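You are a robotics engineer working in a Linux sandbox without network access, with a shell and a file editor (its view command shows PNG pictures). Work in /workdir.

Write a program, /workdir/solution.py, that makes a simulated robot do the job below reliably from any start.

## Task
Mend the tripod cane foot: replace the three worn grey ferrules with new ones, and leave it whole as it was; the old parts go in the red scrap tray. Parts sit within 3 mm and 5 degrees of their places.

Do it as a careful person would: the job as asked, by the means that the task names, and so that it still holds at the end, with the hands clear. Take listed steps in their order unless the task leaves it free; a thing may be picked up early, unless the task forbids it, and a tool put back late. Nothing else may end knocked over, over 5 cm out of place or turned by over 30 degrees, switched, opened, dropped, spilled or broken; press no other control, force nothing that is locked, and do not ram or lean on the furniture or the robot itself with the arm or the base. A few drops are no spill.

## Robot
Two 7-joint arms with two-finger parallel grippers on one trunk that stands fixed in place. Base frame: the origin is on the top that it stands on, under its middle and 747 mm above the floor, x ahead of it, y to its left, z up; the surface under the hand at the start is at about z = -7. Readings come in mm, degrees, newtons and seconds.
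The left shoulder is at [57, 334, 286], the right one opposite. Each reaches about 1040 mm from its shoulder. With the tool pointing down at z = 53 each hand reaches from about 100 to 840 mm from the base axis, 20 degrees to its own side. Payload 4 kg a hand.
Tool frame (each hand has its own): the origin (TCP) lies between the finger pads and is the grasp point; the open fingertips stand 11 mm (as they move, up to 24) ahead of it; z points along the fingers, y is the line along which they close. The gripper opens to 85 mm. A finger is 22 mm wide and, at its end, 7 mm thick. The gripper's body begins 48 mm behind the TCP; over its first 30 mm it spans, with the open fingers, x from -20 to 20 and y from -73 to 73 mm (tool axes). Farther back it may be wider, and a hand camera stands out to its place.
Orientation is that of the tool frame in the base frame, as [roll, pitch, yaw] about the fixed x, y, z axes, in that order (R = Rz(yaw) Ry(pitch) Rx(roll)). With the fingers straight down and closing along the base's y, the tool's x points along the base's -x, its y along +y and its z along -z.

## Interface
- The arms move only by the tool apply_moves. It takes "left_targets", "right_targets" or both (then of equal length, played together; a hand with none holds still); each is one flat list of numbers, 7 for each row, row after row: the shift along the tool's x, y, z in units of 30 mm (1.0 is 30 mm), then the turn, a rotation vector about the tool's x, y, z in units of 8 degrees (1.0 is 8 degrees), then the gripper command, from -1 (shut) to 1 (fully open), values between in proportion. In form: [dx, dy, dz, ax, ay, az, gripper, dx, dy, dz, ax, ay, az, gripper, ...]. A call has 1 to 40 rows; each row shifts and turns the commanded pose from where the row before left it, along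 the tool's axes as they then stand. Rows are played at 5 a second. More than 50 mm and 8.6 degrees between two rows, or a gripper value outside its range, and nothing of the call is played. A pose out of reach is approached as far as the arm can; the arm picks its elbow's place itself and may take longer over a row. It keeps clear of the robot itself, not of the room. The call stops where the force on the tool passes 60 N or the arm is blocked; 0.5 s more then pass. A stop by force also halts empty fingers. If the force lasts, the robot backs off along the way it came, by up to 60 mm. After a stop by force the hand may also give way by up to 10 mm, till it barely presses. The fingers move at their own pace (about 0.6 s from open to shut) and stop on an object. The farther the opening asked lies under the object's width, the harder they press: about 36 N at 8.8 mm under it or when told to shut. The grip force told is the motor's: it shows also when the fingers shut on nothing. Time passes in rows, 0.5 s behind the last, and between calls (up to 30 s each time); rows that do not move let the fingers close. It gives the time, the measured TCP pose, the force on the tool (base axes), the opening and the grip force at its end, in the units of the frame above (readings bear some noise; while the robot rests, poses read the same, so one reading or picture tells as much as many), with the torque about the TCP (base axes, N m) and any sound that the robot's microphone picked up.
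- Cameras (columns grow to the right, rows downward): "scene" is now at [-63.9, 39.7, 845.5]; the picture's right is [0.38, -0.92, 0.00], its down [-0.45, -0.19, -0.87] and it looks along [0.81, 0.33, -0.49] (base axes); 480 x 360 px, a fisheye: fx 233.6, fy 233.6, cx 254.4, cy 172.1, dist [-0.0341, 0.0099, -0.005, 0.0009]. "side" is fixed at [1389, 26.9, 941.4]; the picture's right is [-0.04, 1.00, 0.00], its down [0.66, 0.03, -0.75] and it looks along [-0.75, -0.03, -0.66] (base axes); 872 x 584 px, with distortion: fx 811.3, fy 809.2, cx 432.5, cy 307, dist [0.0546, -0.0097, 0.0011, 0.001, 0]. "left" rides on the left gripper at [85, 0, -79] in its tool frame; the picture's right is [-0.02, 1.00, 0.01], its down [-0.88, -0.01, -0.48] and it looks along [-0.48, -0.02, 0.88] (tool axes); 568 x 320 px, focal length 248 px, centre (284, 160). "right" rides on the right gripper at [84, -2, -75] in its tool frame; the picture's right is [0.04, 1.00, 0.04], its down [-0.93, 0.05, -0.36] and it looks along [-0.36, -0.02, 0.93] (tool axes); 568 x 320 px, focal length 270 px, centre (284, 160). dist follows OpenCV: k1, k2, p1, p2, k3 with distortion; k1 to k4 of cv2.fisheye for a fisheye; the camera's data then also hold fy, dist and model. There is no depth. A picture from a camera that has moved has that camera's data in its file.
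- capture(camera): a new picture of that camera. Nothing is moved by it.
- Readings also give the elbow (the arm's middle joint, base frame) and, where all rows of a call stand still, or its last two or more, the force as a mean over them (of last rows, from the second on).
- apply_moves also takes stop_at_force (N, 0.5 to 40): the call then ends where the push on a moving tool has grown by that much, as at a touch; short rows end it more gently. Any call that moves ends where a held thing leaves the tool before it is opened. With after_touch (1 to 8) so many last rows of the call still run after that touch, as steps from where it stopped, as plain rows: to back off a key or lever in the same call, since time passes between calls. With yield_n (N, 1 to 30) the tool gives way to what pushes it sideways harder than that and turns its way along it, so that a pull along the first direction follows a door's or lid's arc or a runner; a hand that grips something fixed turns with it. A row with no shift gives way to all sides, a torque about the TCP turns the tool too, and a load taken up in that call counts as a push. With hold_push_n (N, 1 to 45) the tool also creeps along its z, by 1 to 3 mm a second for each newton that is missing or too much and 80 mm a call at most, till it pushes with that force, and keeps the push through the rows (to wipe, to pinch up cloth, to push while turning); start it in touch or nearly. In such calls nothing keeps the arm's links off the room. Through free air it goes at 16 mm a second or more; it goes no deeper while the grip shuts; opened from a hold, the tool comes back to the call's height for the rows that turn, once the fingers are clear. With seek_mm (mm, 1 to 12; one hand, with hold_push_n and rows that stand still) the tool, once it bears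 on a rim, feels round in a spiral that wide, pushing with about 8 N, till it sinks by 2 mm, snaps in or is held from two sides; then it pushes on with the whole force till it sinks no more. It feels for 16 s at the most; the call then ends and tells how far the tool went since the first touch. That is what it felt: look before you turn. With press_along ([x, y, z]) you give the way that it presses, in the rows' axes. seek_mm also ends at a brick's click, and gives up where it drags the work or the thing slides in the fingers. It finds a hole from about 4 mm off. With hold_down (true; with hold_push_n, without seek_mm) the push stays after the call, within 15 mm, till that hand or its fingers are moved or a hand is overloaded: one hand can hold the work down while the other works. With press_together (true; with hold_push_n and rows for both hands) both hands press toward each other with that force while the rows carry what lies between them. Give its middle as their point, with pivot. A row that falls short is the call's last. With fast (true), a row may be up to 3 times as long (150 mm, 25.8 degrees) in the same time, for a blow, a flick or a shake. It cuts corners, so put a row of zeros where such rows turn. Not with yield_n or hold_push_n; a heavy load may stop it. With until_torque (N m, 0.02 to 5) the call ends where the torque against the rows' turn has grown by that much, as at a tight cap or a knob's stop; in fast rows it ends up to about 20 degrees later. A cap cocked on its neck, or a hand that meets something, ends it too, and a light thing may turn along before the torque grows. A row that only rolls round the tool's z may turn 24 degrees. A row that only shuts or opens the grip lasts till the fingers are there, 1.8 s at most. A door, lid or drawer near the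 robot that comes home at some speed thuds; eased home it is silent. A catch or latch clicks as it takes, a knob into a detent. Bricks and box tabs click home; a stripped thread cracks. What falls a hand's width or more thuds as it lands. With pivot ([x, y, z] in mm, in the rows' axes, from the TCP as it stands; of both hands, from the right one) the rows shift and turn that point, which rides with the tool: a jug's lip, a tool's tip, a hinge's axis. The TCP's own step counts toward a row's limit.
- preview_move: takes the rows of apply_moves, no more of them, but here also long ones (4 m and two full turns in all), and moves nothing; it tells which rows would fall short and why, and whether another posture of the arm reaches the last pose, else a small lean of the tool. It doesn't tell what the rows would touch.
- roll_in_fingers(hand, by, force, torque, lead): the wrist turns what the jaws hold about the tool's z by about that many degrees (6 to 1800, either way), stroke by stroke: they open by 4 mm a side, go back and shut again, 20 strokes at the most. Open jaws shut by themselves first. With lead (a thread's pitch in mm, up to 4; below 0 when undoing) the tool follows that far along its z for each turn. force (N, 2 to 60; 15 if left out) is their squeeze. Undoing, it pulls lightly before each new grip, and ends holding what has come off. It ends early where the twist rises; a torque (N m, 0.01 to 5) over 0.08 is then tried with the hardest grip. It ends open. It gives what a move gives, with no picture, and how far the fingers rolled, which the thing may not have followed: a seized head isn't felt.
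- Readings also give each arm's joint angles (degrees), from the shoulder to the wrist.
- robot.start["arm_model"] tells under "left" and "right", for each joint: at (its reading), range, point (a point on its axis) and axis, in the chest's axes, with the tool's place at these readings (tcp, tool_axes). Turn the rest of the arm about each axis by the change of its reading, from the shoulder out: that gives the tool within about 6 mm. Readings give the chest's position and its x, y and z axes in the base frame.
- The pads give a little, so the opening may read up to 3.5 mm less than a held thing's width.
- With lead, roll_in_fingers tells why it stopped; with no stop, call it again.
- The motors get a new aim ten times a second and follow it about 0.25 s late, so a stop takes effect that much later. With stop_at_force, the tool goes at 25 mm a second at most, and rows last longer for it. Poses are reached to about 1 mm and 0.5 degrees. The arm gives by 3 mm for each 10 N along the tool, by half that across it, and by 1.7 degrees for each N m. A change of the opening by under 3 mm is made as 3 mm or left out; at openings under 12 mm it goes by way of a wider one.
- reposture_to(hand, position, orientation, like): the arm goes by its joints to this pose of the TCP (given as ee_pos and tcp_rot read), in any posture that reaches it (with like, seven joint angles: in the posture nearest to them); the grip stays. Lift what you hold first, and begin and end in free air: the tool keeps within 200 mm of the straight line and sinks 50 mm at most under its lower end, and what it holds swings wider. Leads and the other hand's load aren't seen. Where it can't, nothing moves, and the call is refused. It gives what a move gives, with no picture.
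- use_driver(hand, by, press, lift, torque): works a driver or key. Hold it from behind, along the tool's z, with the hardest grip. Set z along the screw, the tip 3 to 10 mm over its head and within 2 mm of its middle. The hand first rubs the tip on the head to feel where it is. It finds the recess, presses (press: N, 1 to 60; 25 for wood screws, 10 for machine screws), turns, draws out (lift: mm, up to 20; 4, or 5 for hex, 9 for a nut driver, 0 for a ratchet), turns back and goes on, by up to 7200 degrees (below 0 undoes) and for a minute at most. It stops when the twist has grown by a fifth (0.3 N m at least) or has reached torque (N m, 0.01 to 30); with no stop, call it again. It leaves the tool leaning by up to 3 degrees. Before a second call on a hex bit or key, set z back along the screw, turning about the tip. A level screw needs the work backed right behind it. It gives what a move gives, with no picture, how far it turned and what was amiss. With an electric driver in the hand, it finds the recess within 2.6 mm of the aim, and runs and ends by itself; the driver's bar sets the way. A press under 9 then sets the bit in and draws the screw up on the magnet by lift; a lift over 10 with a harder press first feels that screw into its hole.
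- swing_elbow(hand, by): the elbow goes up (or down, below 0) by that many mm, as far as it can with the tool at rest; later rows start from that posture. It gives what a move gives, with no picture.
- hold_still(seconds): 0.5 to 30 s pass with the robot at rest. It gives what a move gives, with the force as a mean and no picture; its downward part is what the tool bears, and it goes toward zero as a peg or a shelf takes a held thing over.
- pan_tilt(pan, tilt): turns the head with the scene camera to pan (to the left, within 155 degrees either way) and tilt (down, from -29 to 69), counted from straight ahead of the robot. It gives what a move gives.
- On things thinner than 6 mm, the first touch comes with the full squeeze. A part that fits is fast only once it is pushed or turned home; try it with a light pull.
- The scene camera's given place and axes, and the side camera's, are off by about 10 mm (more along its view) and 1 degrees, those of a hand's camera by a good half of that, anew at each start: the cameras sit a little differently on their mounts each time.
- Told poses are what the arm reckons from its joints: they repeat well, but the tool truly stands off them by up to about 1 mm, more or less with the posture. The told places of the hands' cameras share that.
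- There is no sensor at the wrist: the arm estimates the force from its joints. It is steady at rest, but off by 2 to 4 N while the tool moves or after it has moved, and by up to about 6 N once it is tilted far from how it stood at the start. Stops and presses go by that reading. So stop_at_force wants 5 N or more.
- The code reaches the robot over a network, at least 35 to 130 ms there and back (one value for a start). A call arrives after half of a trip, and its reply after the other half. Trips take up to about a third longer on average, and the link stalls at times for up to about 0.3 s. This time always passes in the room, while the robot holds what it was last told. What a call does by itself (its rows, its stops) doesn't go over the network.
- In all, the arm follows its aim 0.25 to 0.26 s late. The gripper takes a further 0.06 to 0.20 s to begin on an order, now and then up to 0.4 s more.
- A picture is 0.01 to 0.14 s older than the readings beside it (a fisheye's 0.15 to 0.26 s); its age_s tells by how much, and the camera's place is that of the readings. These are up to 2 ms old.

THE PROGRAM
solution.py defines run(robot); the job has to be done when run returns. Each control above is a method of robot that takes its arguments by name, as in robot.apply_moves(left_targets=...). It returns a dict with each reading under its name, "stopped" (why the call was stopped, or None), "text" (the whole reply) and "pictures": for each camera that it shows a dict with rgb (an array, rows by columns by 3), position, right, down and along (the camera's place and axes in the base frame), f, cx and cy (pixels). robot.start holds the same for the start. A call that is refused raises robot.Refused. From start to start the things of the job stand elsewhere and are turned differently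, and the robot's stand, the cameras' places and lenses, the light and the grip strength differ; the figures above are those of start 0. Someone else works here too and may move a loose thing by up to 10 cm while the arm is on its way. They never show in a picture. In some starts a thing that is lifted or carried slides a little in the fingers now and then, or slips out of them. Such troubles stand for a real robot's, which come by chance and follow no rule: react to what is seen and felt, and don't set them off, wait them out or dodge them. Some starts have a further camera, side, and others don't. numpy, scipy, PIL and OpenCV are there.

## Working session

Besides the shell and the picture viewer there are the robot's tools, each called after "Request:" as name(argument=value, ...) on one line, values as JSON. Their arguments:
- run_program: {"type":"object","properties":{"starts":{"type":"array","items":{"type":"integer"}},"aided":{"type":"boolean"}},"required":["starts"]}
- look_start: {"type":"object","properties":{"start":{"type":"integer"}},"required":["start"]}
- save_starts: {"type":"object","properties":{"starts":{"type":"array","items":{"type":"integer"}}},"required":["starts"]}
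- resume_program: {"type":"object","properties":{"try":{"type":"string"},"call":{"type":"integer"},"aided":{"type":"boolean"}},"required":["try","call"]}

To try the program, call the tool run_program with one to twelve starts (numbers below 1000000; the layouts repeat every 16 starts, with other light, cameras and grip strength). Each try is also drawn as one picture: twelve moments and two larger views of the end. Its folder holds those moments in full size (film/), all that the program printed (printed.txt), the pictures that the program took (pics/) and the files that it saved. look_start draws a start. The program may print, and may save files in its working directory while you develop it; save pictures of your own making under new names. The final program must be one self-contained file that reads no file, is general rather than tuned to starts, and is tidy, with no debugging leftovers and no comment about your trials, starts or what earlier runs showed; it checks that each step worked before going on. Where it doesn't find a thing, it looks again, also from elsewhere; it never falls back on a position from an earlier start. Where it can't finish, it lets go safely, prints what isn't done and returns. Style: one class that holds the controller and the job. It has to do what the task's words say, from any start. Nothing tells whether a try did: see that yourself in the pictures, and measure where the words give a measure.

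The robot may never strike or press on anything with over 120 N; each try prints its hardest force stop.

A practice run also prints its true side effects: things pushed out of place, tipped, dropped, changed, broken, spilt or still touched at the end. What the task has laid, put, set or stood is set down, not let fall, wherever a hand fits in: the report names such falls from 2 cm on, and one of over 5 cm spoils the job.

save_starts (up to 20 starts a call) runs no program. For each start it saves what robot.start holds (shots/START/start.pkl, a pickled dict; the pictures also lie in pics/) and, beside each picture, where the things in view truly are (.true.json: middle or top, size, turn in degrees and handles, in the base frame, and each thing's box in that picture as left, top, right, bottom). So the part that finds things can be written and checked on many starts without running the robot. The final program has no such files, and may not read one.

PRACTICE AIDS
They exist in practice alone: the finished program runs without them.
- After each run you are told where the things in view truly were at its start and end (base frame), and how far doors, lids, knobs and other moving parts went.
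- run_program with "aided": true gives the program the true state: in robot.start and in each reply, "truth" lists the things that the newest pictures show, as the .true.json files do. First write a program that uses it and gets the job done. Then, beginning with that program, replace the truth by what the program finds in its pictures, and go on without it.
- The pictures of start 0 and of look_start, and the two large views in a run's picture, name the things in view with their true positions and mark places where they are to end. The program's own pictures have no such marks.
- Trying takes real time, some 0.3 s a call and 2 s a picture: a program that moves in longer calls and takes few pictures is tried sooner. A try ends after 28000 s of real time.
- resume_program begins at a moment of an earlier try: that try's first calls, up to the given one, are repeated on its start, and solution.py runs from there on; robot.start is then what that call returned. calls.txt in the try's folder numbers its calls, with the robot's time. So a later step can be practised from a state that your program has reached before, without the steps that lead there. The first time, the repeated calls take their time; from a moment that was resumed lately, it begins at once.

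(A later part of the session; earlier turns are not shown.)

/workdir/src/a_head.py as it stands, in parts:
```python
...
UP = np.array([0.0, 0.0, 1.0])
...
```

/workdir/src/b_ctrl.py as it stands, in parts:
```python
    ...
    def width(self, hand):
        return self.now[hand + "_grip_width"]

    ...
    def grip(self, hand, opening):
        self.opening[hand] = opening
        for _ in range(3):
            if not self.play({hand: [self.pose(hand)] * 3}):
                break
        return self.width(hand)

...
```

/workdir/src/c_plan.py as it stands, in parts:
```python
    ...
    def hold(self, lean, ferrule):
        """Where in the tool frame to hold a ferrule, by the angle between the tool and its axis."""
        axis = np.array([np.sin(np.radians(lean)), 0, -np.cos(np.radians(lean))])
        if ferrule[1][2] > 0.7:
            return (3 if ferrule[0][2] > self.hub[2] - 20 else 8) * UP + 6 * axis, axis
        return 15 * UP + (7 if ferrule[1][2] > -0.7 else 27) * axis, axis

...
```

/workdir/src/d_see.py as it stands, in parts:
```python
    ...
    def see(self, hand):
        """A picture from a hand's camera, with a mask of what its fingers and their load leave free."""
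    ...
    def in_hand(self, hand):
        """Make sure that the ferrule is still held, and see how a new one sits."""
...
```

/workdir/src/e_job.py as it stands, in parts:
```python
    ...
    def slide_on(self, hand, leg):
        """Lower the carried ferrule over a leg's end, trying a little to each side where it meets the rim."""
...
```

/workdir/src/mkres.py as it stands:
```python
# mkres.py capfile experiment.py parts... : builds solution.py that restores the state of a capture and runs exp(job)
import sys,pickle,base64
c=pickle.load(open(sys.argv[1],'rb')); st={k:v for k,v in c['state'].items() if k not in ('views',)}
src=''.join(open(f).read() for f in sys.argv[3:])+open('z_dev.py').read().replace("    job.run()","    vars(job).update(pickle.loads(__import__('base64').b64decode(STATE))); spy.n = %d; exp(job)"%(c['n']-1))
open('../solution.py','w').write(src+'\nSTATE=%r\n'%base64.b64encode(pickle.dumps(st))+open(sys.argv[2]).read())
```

View /workdir/m0.png

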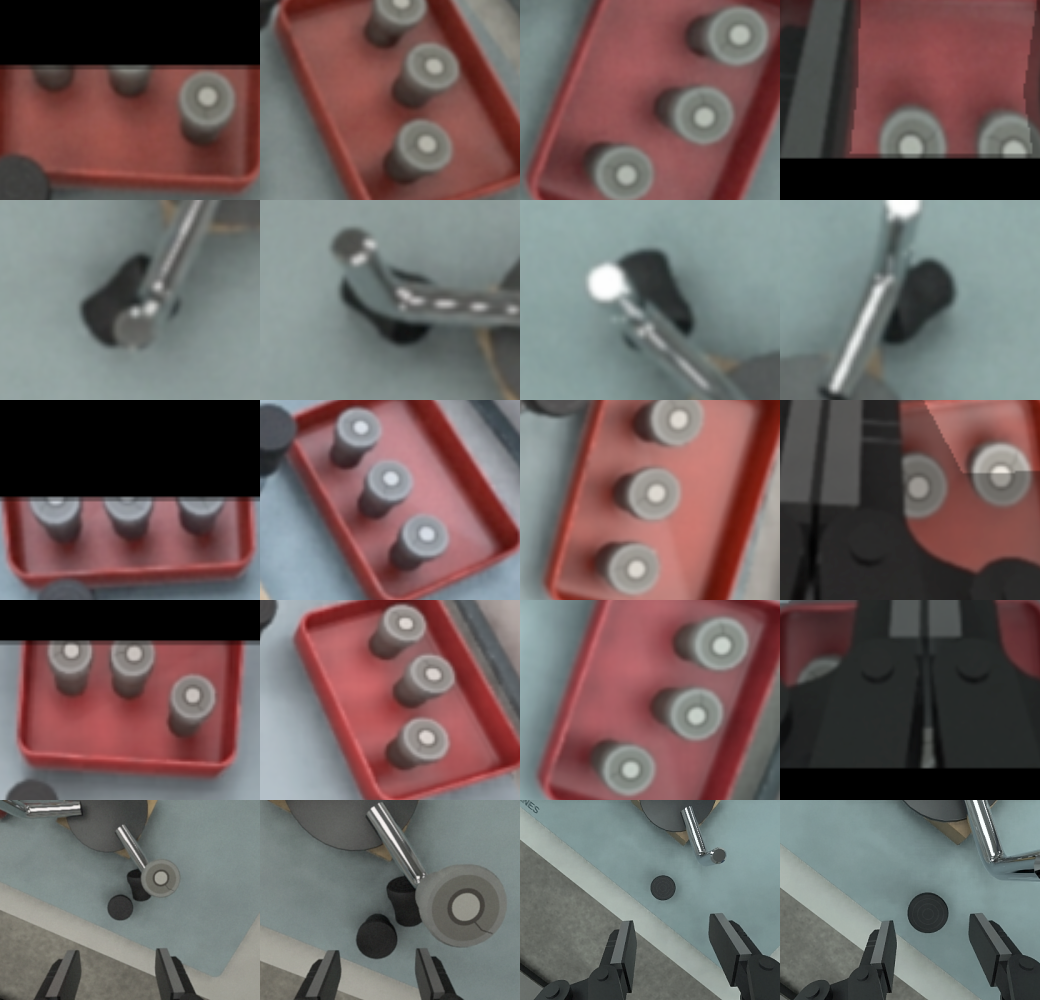

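```bash
cd /workdir/src; cat > x2.py <<'E'
def exp(j):
    h='left'; j.held[h]=j.hold(20,(np.zeros(3),UP))
    for o in (27,23,18,0):
        j.grip(h,o); j.in_hand(h); print(o,j.width(h),j.now['left_gripper_force'],j.held[h])
    try: j.slide_on(h,j.leg)
    except Setback as e: print(e)
    j.see(h)
E
python3 mkres.py ../runs/018_start3202/cap_198.pkl x2.py a_head.py b_ctrl.py c_plan.py d_see.py e_job.py
```

```text
(no output)
```

Request:
resume_program(try="018_start3202", call=197, aided=true)

```text
start 3202: the program crashed; ended at 316 s after 0 calls; force stops 0; side effects: qc new1 is still touched; picture: runs/019_start3202/film.png
truly, at the start (base frame, mm): new black ferrule middle [591.0, 38.0, 22.0], turned -86.0 degrees; new black ferrule middle [612.0, 143.0, 22.0], turned -34.0 degrees; new black ferrule middle [522.0, 208.0, 22.0], turned -110.0 degrees; worn grey ferrule middle [546.0, -115.0, 92.0], turned 94.0 degrees; worn grey ferrule middle [534.0, 48.0, 92.0], turned 94.0 degrees; worn grey ferrule middle [398.0, -43.0, 92.0], turned 94.0 degrees; scrap top [487.0, -210.0, 8.0], turned -93.0 degrees; tripod cane foot middle [469.0, -38.0, 53.0], turned 94.0 degrees; red scrap tray middle [487.0, -210.0, 19.0], turned -93.0 degrees; cane repair board middle [493.0, -37.0, 14.0], turned 94.0 degrees; blue shorts middle [453.0, 401.0, 27.0], its own corners (two of the hem, then the upper outer ends) [[504.0, 396.0, -5.0], [489.0, 515.0, -5.0], [380.0, 520.0, -1.0], [365.0, 369.0, -3.0]], the middle of its top edge [429.0, 478.0, -5.0], 19% lying open; suction unit middle [554.0, -398.0, 52.0], turned 4.0 degrees; muscle stimulator middle [294.0, -417.0, 52.0], turned 4.0 degrees
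truly, at the end (base frame, mm): new black ferrule middle [591.0, 38.0, 22.0], turned -86.0 degrees; new black ferrule middle [608.0, 153.0, 81.0], turned -34.0 degrees; new black ferrule middle [399.0, -43.0, 92.0], turned -95.0 degrees; worn grey ferrule middle [535.0, -228.0, 26.0], turned 169.0 degrees; worn grey ferrule middle [535.0, 49.0, 92.0], turned 94.0 degrees; worn grey ferrule middle [486.0, -224.0, 26.0], turned 49.0 degrees; scrap top [487.0, -210.0, 8.0], turned -93.0 degrees; tripod cane foot middle [469.0, -38.0, 53.0], turned 94.0 degrees; suction unit middle [554.0, -398.0, 52.0], turned 4.0 degrees; cane repair board middle [493.0, -37.0, 14.0], turned 94.0 degrees; muscle stimulator middle [294.0, -417.0, 52.0], turned 4.0 degrees; green lead middle [435.0, -503.0, 7.0]; blue shorts middle [453.0, 401.0, 27.0], its own corners (two of the hem, then the upper outer ends) [[504.0, 396.0, -5.0], [489.0, 515.0, -5.0], [380.0, 520.0, -1.0], [365.0, 369.0, -3.0]], the middle of its top edge [429.0, 478.0, -5.0], 19% lying open; electrotherapy board middle [430.0, -497.0, -1.0], turned 4.0 degrees; red scrap tray middle [487.0, -210.0, 19.0], turned -93.0 degrees; yellow lead middle [423.0, -532.0, 7.0]
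Traceback (most recent call last):
  File "solution.py", line 1142, in run
    spy = Spy(robot); job = FerruleSwap(spy); spy.job = job; t = time.process_time()
                            ~~~~~~~~~~~^^^^^
  File "solution.py", line 109, in __init__
    (p, R), (place, axes) = self.pose(hand), self.told_camera(robot.start["pictures"][hand])
                                                              ~~~~~~~~~~~~~~~~~~~~~~~^^^^^^
KeyError: 'left'
```

```bash
cd /workdir; ls; ls src; wc -l src/*.py; cat src/mk.sh; cat src/a_head.py src/b_ctrl.py
```

```text
__pycache__
arm.py
caps.py
e1.py
e2.py
e3.py
e4.py
e5.py
e6.py
e7.py
e8.py
grid.py
last.sh
lay.py
lg.sh
lib.py
m0.png
m1.png
m2.png
mos.py
ov.py
pics
runs
shots
show.py
sl.py
solution.py
src
start0
summ.py
a_head.py
b_ctrl.py
c_plan.py
d_aid.py
d_see.py
e_job.py
mk.sh
mkres.py
off.py
old
t1.py
t2.py
t3.py
t4.py
t5.py
t6.py
t_plan.py
x1.py
x2.py
z_dev.py
  111 src/a_head.py
  159 src/b_ctrl.py
  251 src/c_plan.py
   72 src/d_aid.py
  295 src/d_see.py
  289 src/e_job.py
    5 src/mkres.py
   37 src/off.py
   22 src/t1.py
   18 src/t2.py
   10 src/t3.py
   11 src/t4.py
   13 src/t5.py
   17 src/t6.py
   26 src/t_plan.py
   12 src/x1.py
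    7 src/x2.py
   41 src/z_dev.py
 1396 total
cd /workdir/src; cat a_head.py b_ctrl.py c_plan.py d_see.py e_job.py $1 > ../solution.py; python3 -m py_compile ../solution.py; wc -l ../solution.py
"""Replace the three worn ferrules of a tripod cane foot, using both arms and their hand cameras.

Lengths are in mm, angles in degrees, forces in newtons. A tool pose is (position, rotation matrix).
A ferrule's pose is (middle of its tread, unit axis from its mouth to its tread).
"""
import contextlib
import itertools
import re

import cv2
import numpy as np
from scipy import ndimage, optimize
from scipy.spatial.distance import cdist
from scipy.spatial.transform import Rotation

UP = np.array([0.0, 0.0, 1.0])
LEVEL = np.array([1.0, 1.0, 0.0])
HANDS = ("left", "right")
OTHER = {"left": "right", "right": "left"}
SIDE = {"left": 1, "right": -1}

# The robot.
SHOULDER = {hand: np.array([57.0, 334.0 * SIDE[hand], 286.0]) for hand in HANDS}
UPPER_ARM, FOREARM, WRIST = 421.0, 314.0, 310.0
SWIVEL = 65.0  # elbows swung out this far leave the shoulder motors most force to pull with
FEASIBLE = 60.0  # highest cost of a plan that may be carried out
ATTEMPTS = 14

# The work. Depths count down from the tread of a fitted ferrule.
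HEIGHT, HEAD, NECK = 37.0, 17.0, 13.0  # a ferrule's length and its two radii
LEG_CIRCLE, TUBE, LEG_END = 95.0, 8.0, 6.3  # radii
LEG_END_DEPTH, TUBE_DEPTH, DISC_DEPTH, BOARD_DEPTH = 11.0, 64.0, 73.0, 107.0
BOARD_THICKNESS = 10.0
PROFILE = ((0, 16), (1.5, 17), (5, 17), (8.5, 16.9), (12, 15.8), (15, 14.9), (18, 14.1), (21, 13.5), (25, 13.3),
           (29, 13.3), (33, 13.2), (36, 13.1), (37, 12.3))  # a ferrule's radius at each depth
LYING = [np.array([0.99 * np.cos(a), 0.99 * np.sin(a), 0.141]) for a in np.radians(range(0, 360, 45))]  # its axes
TRAY_HALF, TRAY_RIM, TRAY_FLOOR = np.array([85.0, 60.0]), 30.0, 4.0


class Setback(Exception):
    """A step did not work; the job looks at how things stand and tries again."""


def unit(v):
    return v / np.maximum(np.linalg.norm(v, axis=-1, keepdims=True), 1e-9)


def dot(a, b):
    return np.sum(a * b, axis=-1)


def over(x):
    return np.maximum(x, 0.0)


def wrap(angle):
    return (angle + 180.0) % 360.0 - 180.0


def azimuth(v):
    return np.degrees(np.arctan2(v[..., 1], v[..., 0]))


def heading(angle):
    a = np.radians(angle)
    return np.stack([np.cos(a), np.sin(a), 0 * a], axis=-1)


def orient(camera_side, lean=0.0, roll=0.0):
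    """Tool pointing down with its camera toward an azimuth; a positive lean tips the wrist away from it."""
    return Rotation.from_euler("ZXY", [camera_side, roll, -lean], degrees=True).as_matrix() * [1, -1, -1]


def frame(axis):
    """A rotation that takes z to the axis and keeps y level."""
    return Rotation.from_euler("ZY", [np.arctan2(axis[1], axis[0]), np.arccos(np.clip(axis[2], -1, 1))]).as_matrix()


def align(a, b):
    """The shortest rotation that takes one unit vector to another."""
    normal = np.cross(a, b)
    return Rotation.from_rotvec(unit(normal) * np.arctan2(np.linalg.norm(normal), a @ b)).as_matrix()


def alike(axis):
    """The axes that a ferrule can rest with without being tipped over."""
    return LYING if abs(axis[2]) < 0.6 else [UP * np.sign(axis[2])]


class FerruleSwap:
    def __init__(self, robot):
        self.robot = robot
        self.now = robot.start
        self.opening = {hand: robot.start[hand + "_grip_width"] for hand in HANDS}
        self.held = {hand: None for hand in HANDS}  # pose of a carried ferrule in the tool frame
        self.load = self.rest_axes = None  # its kind, and the axes it can be set down with
        self.rest = {}  # for each hand that bears on the foot, its force reading in free air
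        self.hub = self.yaw = None  # middle of the three treads, azimuth of the first leg
        self.spot_offset = None  # from the worn spot of a tread to its middle
        self.wears = ["worn"] * 3  # each leg: worn, bare or new
        self.seated = [True] * 3
        self.leg = 0  # the one being worked on
        self.tray = None  # middle of its floor, azimuth of its long side
        self.spares, self.scrap = [], []  # loose ferrules, new and worn
        self.stands, self.wall = [], []  # flat places on the board, balls that cover what stands beside it
        self.aimed, self.failed = [], []  # (hand, position, rotation) of this attempt's last aim and of those that failed
        self.mount, self.mount_error = {}, {hand: np.zeros(6) for hand in HANDS}
        for hand in HANDS:
            (p, R), (place, axes) = self.pose(hand), self.told_camera(robot.start["pictures"][hand])
            self.mount[hand] = R.T @ (place - p), R.T @ axes

    # ------------------------------------------------------------------ moving

    def pose(self, hand):
        turn = Rotation.from_euler("xyz", self.now[hand + "_tcp_rot"], degrees=True)
        return np.array(self.now[hand + "_ee_pos"], float), turn.as_matrix()

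    def force(self, hand):
        return np.array(self.now[hand + "_contact_force"], float) - self.rest.get(hand, 0.0)

    def width(self, hand):
        return self.now[hand + "_grip_width"]

    def carried(self, hand):
        (p, R), (tread, axis) = self.pose(hand), self.held[hand]
        return p + R @ tread, R @ axis

    def listen(self):
        """A ferrule pops as it leaves its seat and snaps as it comes home."""
        for line in self.now["text"].splitlines():
            if line.startswith("heard"):
                for sound in re.findall("pop|snap", line):
                    self.seated[self.leg] = sound == "snap"

    def path(self, hand, goals, step, least=1):
        """Poses from the present one through the goals, turning the way that the last joint allows."""
        def split(p, R, roll):
            normal = np.cross(-UP, R[:, 2])
            swing = unit(normal) * np.arctan2(np.linalg.norm(normal), -R[2, 2])
            side = azimuth(Rotation.from_rotvec(-swing).apply(R[:, 0]))
            return np.r_[p, np.degrees(swing), wrap(side - roll) + roll]

        poses = [self.pose(hand)]
        a = split(*poses[0], -SIDE[hand] * self.now[hand + "_joint angles"][6])
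        for p, R in goals:
            b = split(p, R, self.posture(hand, p, R)[3])
            n = int(np.ceil(max(least, np.linalg.norm((b - a)[:3]) / step, np.linalg.norm((b - a)[3:]) / min(8, 3 + step / 9))))
            for c in np.linspace(a, b, n + 1)[1:]:
                poses.append((c[:3], Rotation.from_rotvec(c[3:6], degrees=True).as_matrix() @ orient(c[6])))
            a = b
        return poses

    def rows(self, hand, poses):
        grip = np.clip(self.opening[hand] / 42.5 - 1, -1, 1)
        rows = [np.r_[Ra.T @ (b - a) / 30, Rotation.from_matrix(Ra.T @ Rb).as_rotvec(degrees=True) / 8, grip]
                for (a, Ra), (b, Rb) in zip(poses, poses[1:])]
        return np.concatenate(rows).tolist()

    def play(self, paths, **options):
        """Play the hands' paths together. Returns why they were stopped, if they were."""
        rows = {hand + "_targets": self.rows(hand, poses) for hand, poses in paths.items()}
        for i in range(0, len(next(iter(rows.values()))), 7 * 40):
            self.now = self.robot.apply_moves(**{key: r[i:i + 7 * 40] for key, r in rows.items()}, **options)
            self.listen()
            if self.now["stopped"]:
                break
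        return self.now["stopped"]

    def move(self, hand, *goals, step=35.0):
        """Move through free air."""
        stopped = self.play({hand: self.path(hand, goals, step)})
        if stopped:
            raise Setback(stopped)
        if np.linalg.norm(self.pose(hand)[0] - goals[-1][0]) > 8:
            raise Setback(f"the {hand} hand fell short of its goal")

    def feel(self, hand, goal, force=6.0):
        """Move slowly. Returns whether something was touched on the way."""
        return bool(self.play({hand: self.path(hand, [goal], 2.5)}, stop_at_force=force))

    def nudge(self, shifts):
        """Shift the aims of hands that are under load by a few millimetres."""
        paths = {}
        for hand, shift in shifts.items():
            p, R = self.pose(hand)
            paths[hand] = [(p + shift * part, R) for part in np.linspace(0, 1, 4)]
        return self.play(paths)

    def yield_to(self, hand, push=0.0):
        """The shift that brings a hand's load toward a downward push and nothing sideways."""
        return np.clip((self.force(hand) - push * UP) * [0.15, 0.15, 0.4], -12, 12)

    def unload(self):
        """Ease the hands that bear on the foot until they hardly do."""
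        for _ in range(7):
            if all(np.linalg.norm(self.force(hand)) < 5 for hand in self.rest):
                break
            self.nudge({hand: self.yield_to(hand) for hand in self.rest})

    def grip(self, hand, opening):
        self.opening[hand] = opening
        for _ in range(3):
            if not self.play({hand: [self.pose(hand)] * 3}):
                break
        return self.width(hand)

    def let_go(self, hand, opening):
        self.grip(hand, opening)
        self.held[hand] = None
        self.rest.pop(hand, None)
        self.move(hand, self.backed_off(self.pose(hand), 40), step=15)

    def swivel(self, hand):
        """How far the elbow is swung out from its highest place."""
        p, R = self.pose(hand)
        line = unit(p - WRIST * R[:, 2] - SHOULDER[hand])
        outward, upper = unit(np.cross(UP, line)), self.now[hand + "_elbow"] - SHOULDER[hand]
        return SIDE[hand] * np.degrees(np.arctan2(upper @ outward, upper @ np.cross(line, outward)))

    def settle_elbow(self, hand, slack):
        if self.swivel(hand) > 8 and abs(self.swivel(hand) - SWIVEL) > slack:
            by = self.posture(hand, *self.pose(hand))[0][2] - self.now[hand + "_elbow"][2]
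            if abs(by) > 10:
                self.now = self.robot.swing_elbow(hand=hand, by=float(by))

    def clear_height(self):
        return 220.0 if self.hub is None else self.hub[2] + 65

    def backed_off(self, pose, by=None):
        """A pose on the line of approach to another: so far back, or else clear above the work."""
        p, R = pose
        back = unit(UP - R[:, 2])
        return p + back * (over(self.clear_height() - p[2]) / back[2] if by is None else by), R

    def travel(self, hand, goal):
        """Up, across and down to a pose. Turning draws the elbow in, so wide turns are made in parts."""
        way = [self.backed_off(self.pose(hand)), self.backed_off(goal), goal]
        for _ in range(6):
            poses = self.path(hand, way, 35)
            turned = np.degrees(Rotation.from_matrix([R @ poses[0][1].T for _, R in poses]).magnitude())
            if turned.max() < self.swivel(hand) - 10 or turned.max() < 40:
                break
            self.move(hand, *poses[1:np.argmax(turned >= max(35, self.swivel(hand) - 25)) + 1], step=40)
            self.settle_elbow(hand, 15)
            way[0] = self.pose(hand)
        self.move(hand, *way)
        self.settle_elbow(hand, 22)

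    def rest_pose(self, hand):
        return np.array([470.0, 370.0 * SIDE[hand], 270.0]), orient(-20 * SIDE[hand], 20)

    def park(self, hand):
        """Take a hand to its place beside the work, with the elbow out."""
        p, R = self.rest_pose(hand)
        if self.hub is not None and self.swivel(hand) > 8 and np.linalg.norm(self.pose(hand)[0] - p) > 10:
            with contextlib.suppress(Setback):
                self.travel(hand, (p, R))
        angles = self.joint_angles(hand, p, R)
        if np.linalg.norm(self.pose(hand)[0] - p) > 10 or np.abs(angles - self.now[hand + "_joint angles"]).max() > 70:
            here, turn = self.backed_off(self.pose(hand))
            if here[2] < p[2] - 30:
                self.move(hand, (here, turn), (here * LEVEL + (p[2] - 30) * UP, turn))
            self.now = self.robot.reposture_to(hand=hand, position=p.tolist(), like=angles.tolist(),
                                               orientation=Rotation.from_matrix(R).as_euler("xyz", True).tolist())

    def enter(self, hand, goal):
        """Bring one hand over the work, with the other out of its way."""
        self.park(OTHER[hand])
        self.travel(hand, goal)
```

```bash
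cd /workdir; cat src/c_plan.py
```

```text
    # ------------------------------------------------------------------ planning

    @staticmethod
    def posture(hand, p, R):
        """Elbow, wrist, and the wrist's bend and roll, for one tool pose or many."""
        wrist = p - WRIST * R[..., 2]
        line = unit(wrist - SHOULDER[hand])
        span = np.linalg.norm(wrist - SHOULDER[hand], axis=-1, keepdims=True)
        along = np.minimum((UPPER_ARM ** 2 + span ** 2 - FOREARM ** 2) / (2 * span), UPPER_ARM - 1)
        outward = unit(np.cross(UP, line))
        swivel = np.radians(SWIVEL * SIDE[hand])
        bulge = np.cos(swivel) * np.cross(line, outward) + np.sin(swivel) * outward
        elbow = SHOULDER[hand] + along * line + np.sqrt(UPPER_ARM ** 2 - along ** 2) * bulge
        forearm = np.einsum("...i,...ij->...j", unit(wrist - elbow), R)
        return elbow, wrist, np.degrees(np.arccos(forearm[..., 2])), azimuth(forearm)

    def joint_angles(self, hand, p, R):
        """The seven joint angles of that posture."""
        elbow, wrist, bend, roll = self.posture(hand, p, R)
        upper, fore = unit(elbow - SHOULDER[hand]), unit(wrist - elbow)
        hinges = np.cross(UP, upper), np.cross(upper, fore), np.cross(fore, R[:, 2])
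        twists = [SIDE[hand] * np.degrees(np.arctan2(np.cross(a, b) @ link, a @ b))
                  for a, b, link in zip(hinges, hinges[1:], (upper, fore))]
        return np.array([-SIDE[hand] * azimuth(upper), np.degrees(np.arccos(upper[2])), twists[0],
                         np.degrees(np.arccos(upper @ fore)), twists[1], bend, -SIDE[hand] * roll])

    def strain(self, hand, p, R):
        """Cost of poses near the arm's limits."""
        _, wrist, bend, roll = self.posture(hand, p, R)
        span = np.linalg.norm(wrist - SHOULDER[hand], axis=-1)
        excess = [(span - 640) / 15, (340 - span) / 12, (bend - 98) / 3, (35 - bend) / 5, (abs(roll) - 115) / 9]
        return sum(over(x) ** 2 for x in excess)

    def strength(self, hand, p, R):
        """The upward pull that the joints' torque limits leave beside the arm's own weight."""
        shoulder = SHOULDER[hand]
        elbow, wrist, _, _ = self.posture(hand, p, R)
        upper, fore = elbow - shoulder, wrist - elbow
        weights = [(22.8, shoulder + 0.51 * upper), (15.8, elbow + 0.58 * fore), (21.9, wrist + 0.44 * (p - wrist))]
        joints = [(shoulder, np.cross(UP, upper), 39e3, 0), (shoulder, upper, 39e3, 1),
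                  (elbow, np.cross(upper, fore), 39e3, 1), (elbow, fore, 9e3, 2),
                  (wrist, np.cross(fore, p - wrist), 9e3, 2)]
        pulls = []
        for point, axis, limit, first in joints:
            arm = np.cross(UP, unit(axis))
            lever = dot(p - point, arm)
            own = sum(weight * dot(centre - point, arm) for weight, centre in weights[first:])
            pulls.append((limit - own * np.sign(lever)) / np.maximum(abs(lever), 1.0))
        return np.min(pulls, axis=0)

    @staticmethod
    def fingertip(opening):
        return 24 - 13 * (max(opening, 0) / 85) ** 2.7

    def body(self, hand, p, R, opening):
        """Balls (x, y, z, radius) that cover the hand and forearm at each pose; the fingertips come first."""
        tip, y = self.fingertip(opening), opening / 2
        knuckle = 42 + opening / 8
        half = [(x, y + 4, tip - z, 4.5) for z in (4, 14) for x in (-7, 7)]
        half += [(x, y + 7, tip - 28, 8) for x in (-4, 4)] + [(0, y + 16, -22, 16), (0, y / 2 + 33, -45, 21)]
        half += [(0, knuckle, -72, 23), (0, 15, -70, 24), (58, 27, -153, 25)]
        balls = [(x, s * y, z, r) for x, y, z, r in half for s in (-1, 1)]
        balls += [(81, 0, -98, 21), (62, 0, -122, 20), (-38, 0, -98, 24), (-38, 0, -110, 23)]
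        balls += [(0, 0, z, 46) for z in (-118, -150, -185, -220, -255)] + [(0, 0, -WRIST, 75)]
        balls = np.array(balls, float)
        elbow, wrist, _, _ = self.posture(hand, p, R)
        forearm = np.stack([wrist + part * (elbow - wrist) for part in (0.3, 0.6, 0.9)], axis=1)
        centres = np.concatenate([p[:, None] + np.einsum("nij,kj->nki", R, balls[:, :3]), forearm], axis=1)
        return np.dstack([centres, np.tile(np.r_[balls[:, 3], 55, 55, 55], (len(p), 1))])

    @staticmethod
    def gap(bodies, balls):
        apart = cdist(bodies[..., :3].reshape(-1, 3), balls[:, :3]) - balls[:, 3]
        return (apart.min(axis=1).reshape(bodies.shape[:2]) - bodies[..., 3]).min(axis=1)

    @staticmethod
    def tightness(gap):
        return over(16 - gap) ** 2 / 20 + 8 * over(2 - gap)

    def board(self):
        return self.hub[2] - BOARD_DEPTH

    def spoke(self, leg):
        return heading(self.yaw + 120.0 * leg)

    def tread(self, leg):
        return self.hub + LEG_CIRCLE * self.spoke(leg)

    def in_tray(self, along, across):
        middle, angle = self.tray
        return middle + along * heading(angle) + across * heading(angle + 90)

    def lay_out(self):
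        """Note the flat places on the board, opposite the tray, and take what stands beyond the tray to be tall."""
        across = heading(self.yaw + 90) * np.sign(heading(self.yaw + 90) @ (self.tray[0] - self.hub))
        self.stands = [self.hub - BOARD_DEPTH * UP - a * across + b * self.spoke(0) for a in (120, 200) for b in (-95, 0, 95)]
        self.wall = [(*self.tray[0] + 135 * across + b * self.spoke(0) + z * UP, 32) for b in range(-256, 257, 32) for z in (35, 80)]

    def obstacles(self, but=None):
        """Balls that cover the things on the board, without the ferrule or leg whose tread is at `but`."""
        def other(tread):
            return but is None or np.linalg.norm(tread - but) > 20

        balls = [(*self.hub + r * heading(a) - (DISC_DEPTH + 16) * UP, 18)
                 for r, n in ((20, 5), (46, 14)) for a in np.arange(n) * 360 / n]
        for leg in range(3):
            tread = self.tread(leg)
            if other(tread):
                balls += [(*tread - TUBE_DEPTH * UP - r * self.spoke(leg), 10) for r in range(8, 70, 14)]
                balls += [(*tread - depth * UP, 10) for depth in range(17, 60, 13)]
                if self.wears[leg] != "bare":
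                    balls += [(*tread - 8 * UP, 19), (*tread - 27 * UP, 16)]
        for tread, axis in self.spares + self.scrap:
            if other(tread):
                balls += [(*tread - 9 * axis, 19), (*tread - 27 * axis, 16)]
        long, short = TRAY_HALF - 2
        rim = [(a, s * short) for a in np.linspace(-long, long, 18) for s in (-1, 1)]
        rim += [(s * long, b) for b in np.linspace(-short, short, 13) for s in (-1, 1)]
        balls += [(*self.in_tray(a, b) + (TRAY_RIM - TRAY_FLOOR - 4) * UP, 5) for a, b in rim]
        return np.array(balls + self.wall)

    @staticmethod
    def lowest_tip(lean):
        """The lowest point of the shut fingertips in the tool frame."""
        return np.array([-10.0 * np.sign(lean), 0, 24])

    def hold(self, lean, ferrule):
        """Where in the tool frame to hold a ferrule, by the angle between the tool and its axis."""
        axis = np.array([np.sin(np.radians(lean)), 0, -np.cos(np.radians(lean))])
        if ferrule[1][2] > 0.7:
            return (3 if ferrule[0][2] > self.hub[2] - 20 else 8) * UP + 6 * axis, axis
        return 15 * UP + (7 if ferrule[1][2] > -0.7 else 27) * axis, axis

    @staticmethod
    def spins(held, ferrule, step=15):
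        """The tool poses round a ferrule's axis that put the held pose onto it."""
        spin = Rotation.from_rotvec(np.outer(np.arange(0, 360, step), UP), degrees=True).as_matrix()
        R = frame(ferrule[1]) @ spin @ frame(held[1]).T
        return ferrule[0] - R @ held[0], R

    def rate(self, hand, held, ferrule, opening):
        """Those poses and what each costs in reach and in clearance, on the way in as well."""
        p, R = self.spins(held, ferrule)
        cost = self.strain(hand, p, R) + over(0.93 + R[:, 2, 2]) * 8
        tread, axis = ferrule
        across = np.sqrt(over(1 - axis[2] ** 2))
        floor = min(self.board() + TRAY_FLOOR, tread[2] - HEAD * across, tread[2] - HEIGHT * axis[2] - NECK * across)
        near = (cost < FEASIBLE) & (R[:, 2, 2] < -0.55)
        cost[~near] += 10 * FEASIBLE
        for failed, at, turn in self.failed[-3:]:
            cost += 4 * (failed == hand) * (np.linalg.norm(p - at, axis=1) < 15) * (np.sum(R * turn, axis=(1, 2)) > 2.7)
        if near.any():
            bodies, balls = self.body(hand, p[near], R[near], opening), self.obstacles(tread)
            back = np.pad(unit(UP - R[near, :, 2]), ((0, 0), (0, 1)))[:, None]
            gap = np.min([self.gap(bodies + by * back, balls) for by in (0, 30, 65)], axis=0)
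            low = bodies[..., 2] - bodies[..., 3]
            gap = np.minimum(gap, low[:, 12:].min(axis=1) - self.board())
            cost[near] += self.tightness(gap) + 10 * over(floor + 1 - low[:, :12].min(axis=1))
        return p, R, cost

    def best(self, hand, held, ferrules, opening=50):
        """The cheapest (cost, tool pose, ferrule pose) for a held pose and a choice of places."""
        choices = []
        for ferrule in ferrules:
            p, R, cost = self.rate(hand, held, ferrule, opening)
            cost += abs(self.posture(hand, p, R)[3]) / 400
            i = np.argmin(cost)
            choices.append((cost[i], (p[i], R[i]), ferrule))
        return min(choices, key=lambda choice: choice[0])

    def plan_carry(self, ferrule, places):
        """The cheapest (cost, hand, lean, grasp pose) to take a ferrule to one of the places."""
        tilt = np.degrees(np.arccos(np.clip(ferrule[1][2], -1, 1)))
        plans = [(np.inf, None, None, None)]
        for hand, lean in itertools.product(HANDS, range(-170, 181, 10)):
            if abs(abs(lean) - tilt) < 57:
                held = self.hold(lean, ferrule)
                cost, grasp, _ = self.best(hand, held, [ferrule])
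                cost += abs(lean - 20) / 50
                if cost < min(plan[0] for plan in plans):
                    plans.append((cost + self.best(hand, held, places)[0], hand, lean, grasp))
        return min(plans, key=lambda plan: plan[0])

    def tray_places(self, axes=(UP,)):
        """Poses, with these axes, at the free places in the tray."""
        grounds = [self.in_tray(a, b) for a in (-48, 0, 48) for b in (-14, 14)]
        room = [min([np.linalg.norm((ground - self.middle(old)) * LEVEL) for old in self.scrap + self.spares] + [42])
                for ground in grounds]
        return [self.resting(ground, axis) for ground, free in zip(grounds, room) if free == max(room) for axis in axes]

    def bench_places(self, axes, but=None):
        """Poses, with these axes, at the flat places that are free."""
        room = np.minimum(self.gap(np.array([[(*stand + HEAD * UP, 0)] for stand in self.stands]), self.obstacles(but)), 25)
        room -= [100 * self.is_in_tray(stand) for stand in self.stands]
        return [self.resting(stand, axis) for stand, free in zip(self.stands, room) if free == max(room) for axis in axes]

    def is_in_tray(self, point):
        middle, angle = self.tray
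        return all(abs(heading([angle, angle + 90]) @ (point - middle)) < TRAY_HALF - 8)

    @staticmethod
    def middle(ferrule):
        return ferrule[0] - HEIGHT / 2 * ferrule[1]

    @staticmethod
    def resting(ground, axis):
        """The pose of a ferrule with that axis whose middle is over a point of the ground it rests on."""
        across, rise = np.sqrt(over(1 - axis[2] ** 2)), HEIGHT / 2 * axis[2]
        return ground + max(NECK * across + rise, HEAD * across - rise) * UP + HEIGHT / 2 * axis, axis

    def tube_holds(self, leg):
        """Poses that grip the level part of a leg, and their own costs."""
        holds = []
        for turn, lean, roll, inset in itertools.product((0, 180), range(10, 51, 8), (-10, 0, 10), (25, 31)):
            R = orient(azimuth(self.spoke(leg)) + turn, -lean if turn else lean, roll)
            p = self.tread(leg) - inset * self.spoke(leg) - TUBE_DEPTH * UP - (17.5 + lean / 10) * R[:, 2]
            holds.append((p, R, abs(roll) / 4 + (inset - 25) / 6 + abs(lean - 30) / 20))
        return [np.array(x) for x in zip(*holds)]

    def disc_holds(self, leg):
        """Poses that set the shut fingertips on the disc, opposite a leg, and their own costs."""
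        holds = []
        for side, lean in itertools.product(range(0, 360, 15), (-30, -20, -10, 10, 20, 30)):
            R = orient(side, lean)
            corner = R @ self.lowest_tip(lean)
            holds.append((self.hub - 27 * self.spoke(leg) - DISC_DEPTH * UP - corner, R, abs(lean) / 20))
        return [np.array(x) for x in zip(*holds)]

    def plan_pair(self, leg, pulling):
        """The hand to work on a leg's ferrule, its lean and turn, and the pose in which the other holds the foot."""
        ferrule = (self.tread(leg), UP)
        hp, hR, own = self.tube_holds(leg) if pulling else self.disc_holds(leg)
        plans = []
        for hand in HANDS:
            holders = self.body(OTHER[hand], hp, hR, 30 if pulling else 0)
            held_cost = own + self.strain(OTHER[hand], hp, hR)
            held_cost += self.tightness(self.gap(holders[:, 12:], self.obstacles(ferrule[0])))
            for lean in range(-40, 51, 10):
                held = self.hold(lean, ferrule)
                held = held if pulling else (self.lowest_tip(lean), held[1])
                p, R, cost = self.rate(hand, held, ferrule, 50)
                if pulling:
                    cost += over(62 - self.strength(hand, p, R)) ** 2 / 15
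                    cost += self.best(hand, held, self.tray_places())[0] / 2
                for i in np.argsort(cost)[:10]:
                    worker = self.body(hand, p[i:i + 1], R[i:i + 1], 50)[0]
                    total = cost[i] + (lean < 0) + held_cost + self.tightness(self.gap(holders, worker) - 4)
                    j = np.argmin(total)
                    plans.append((total[j], hand, held, R[i], (hp[j], hR[j])))
        return min(plans, key=lambda plan: plan[0])
```

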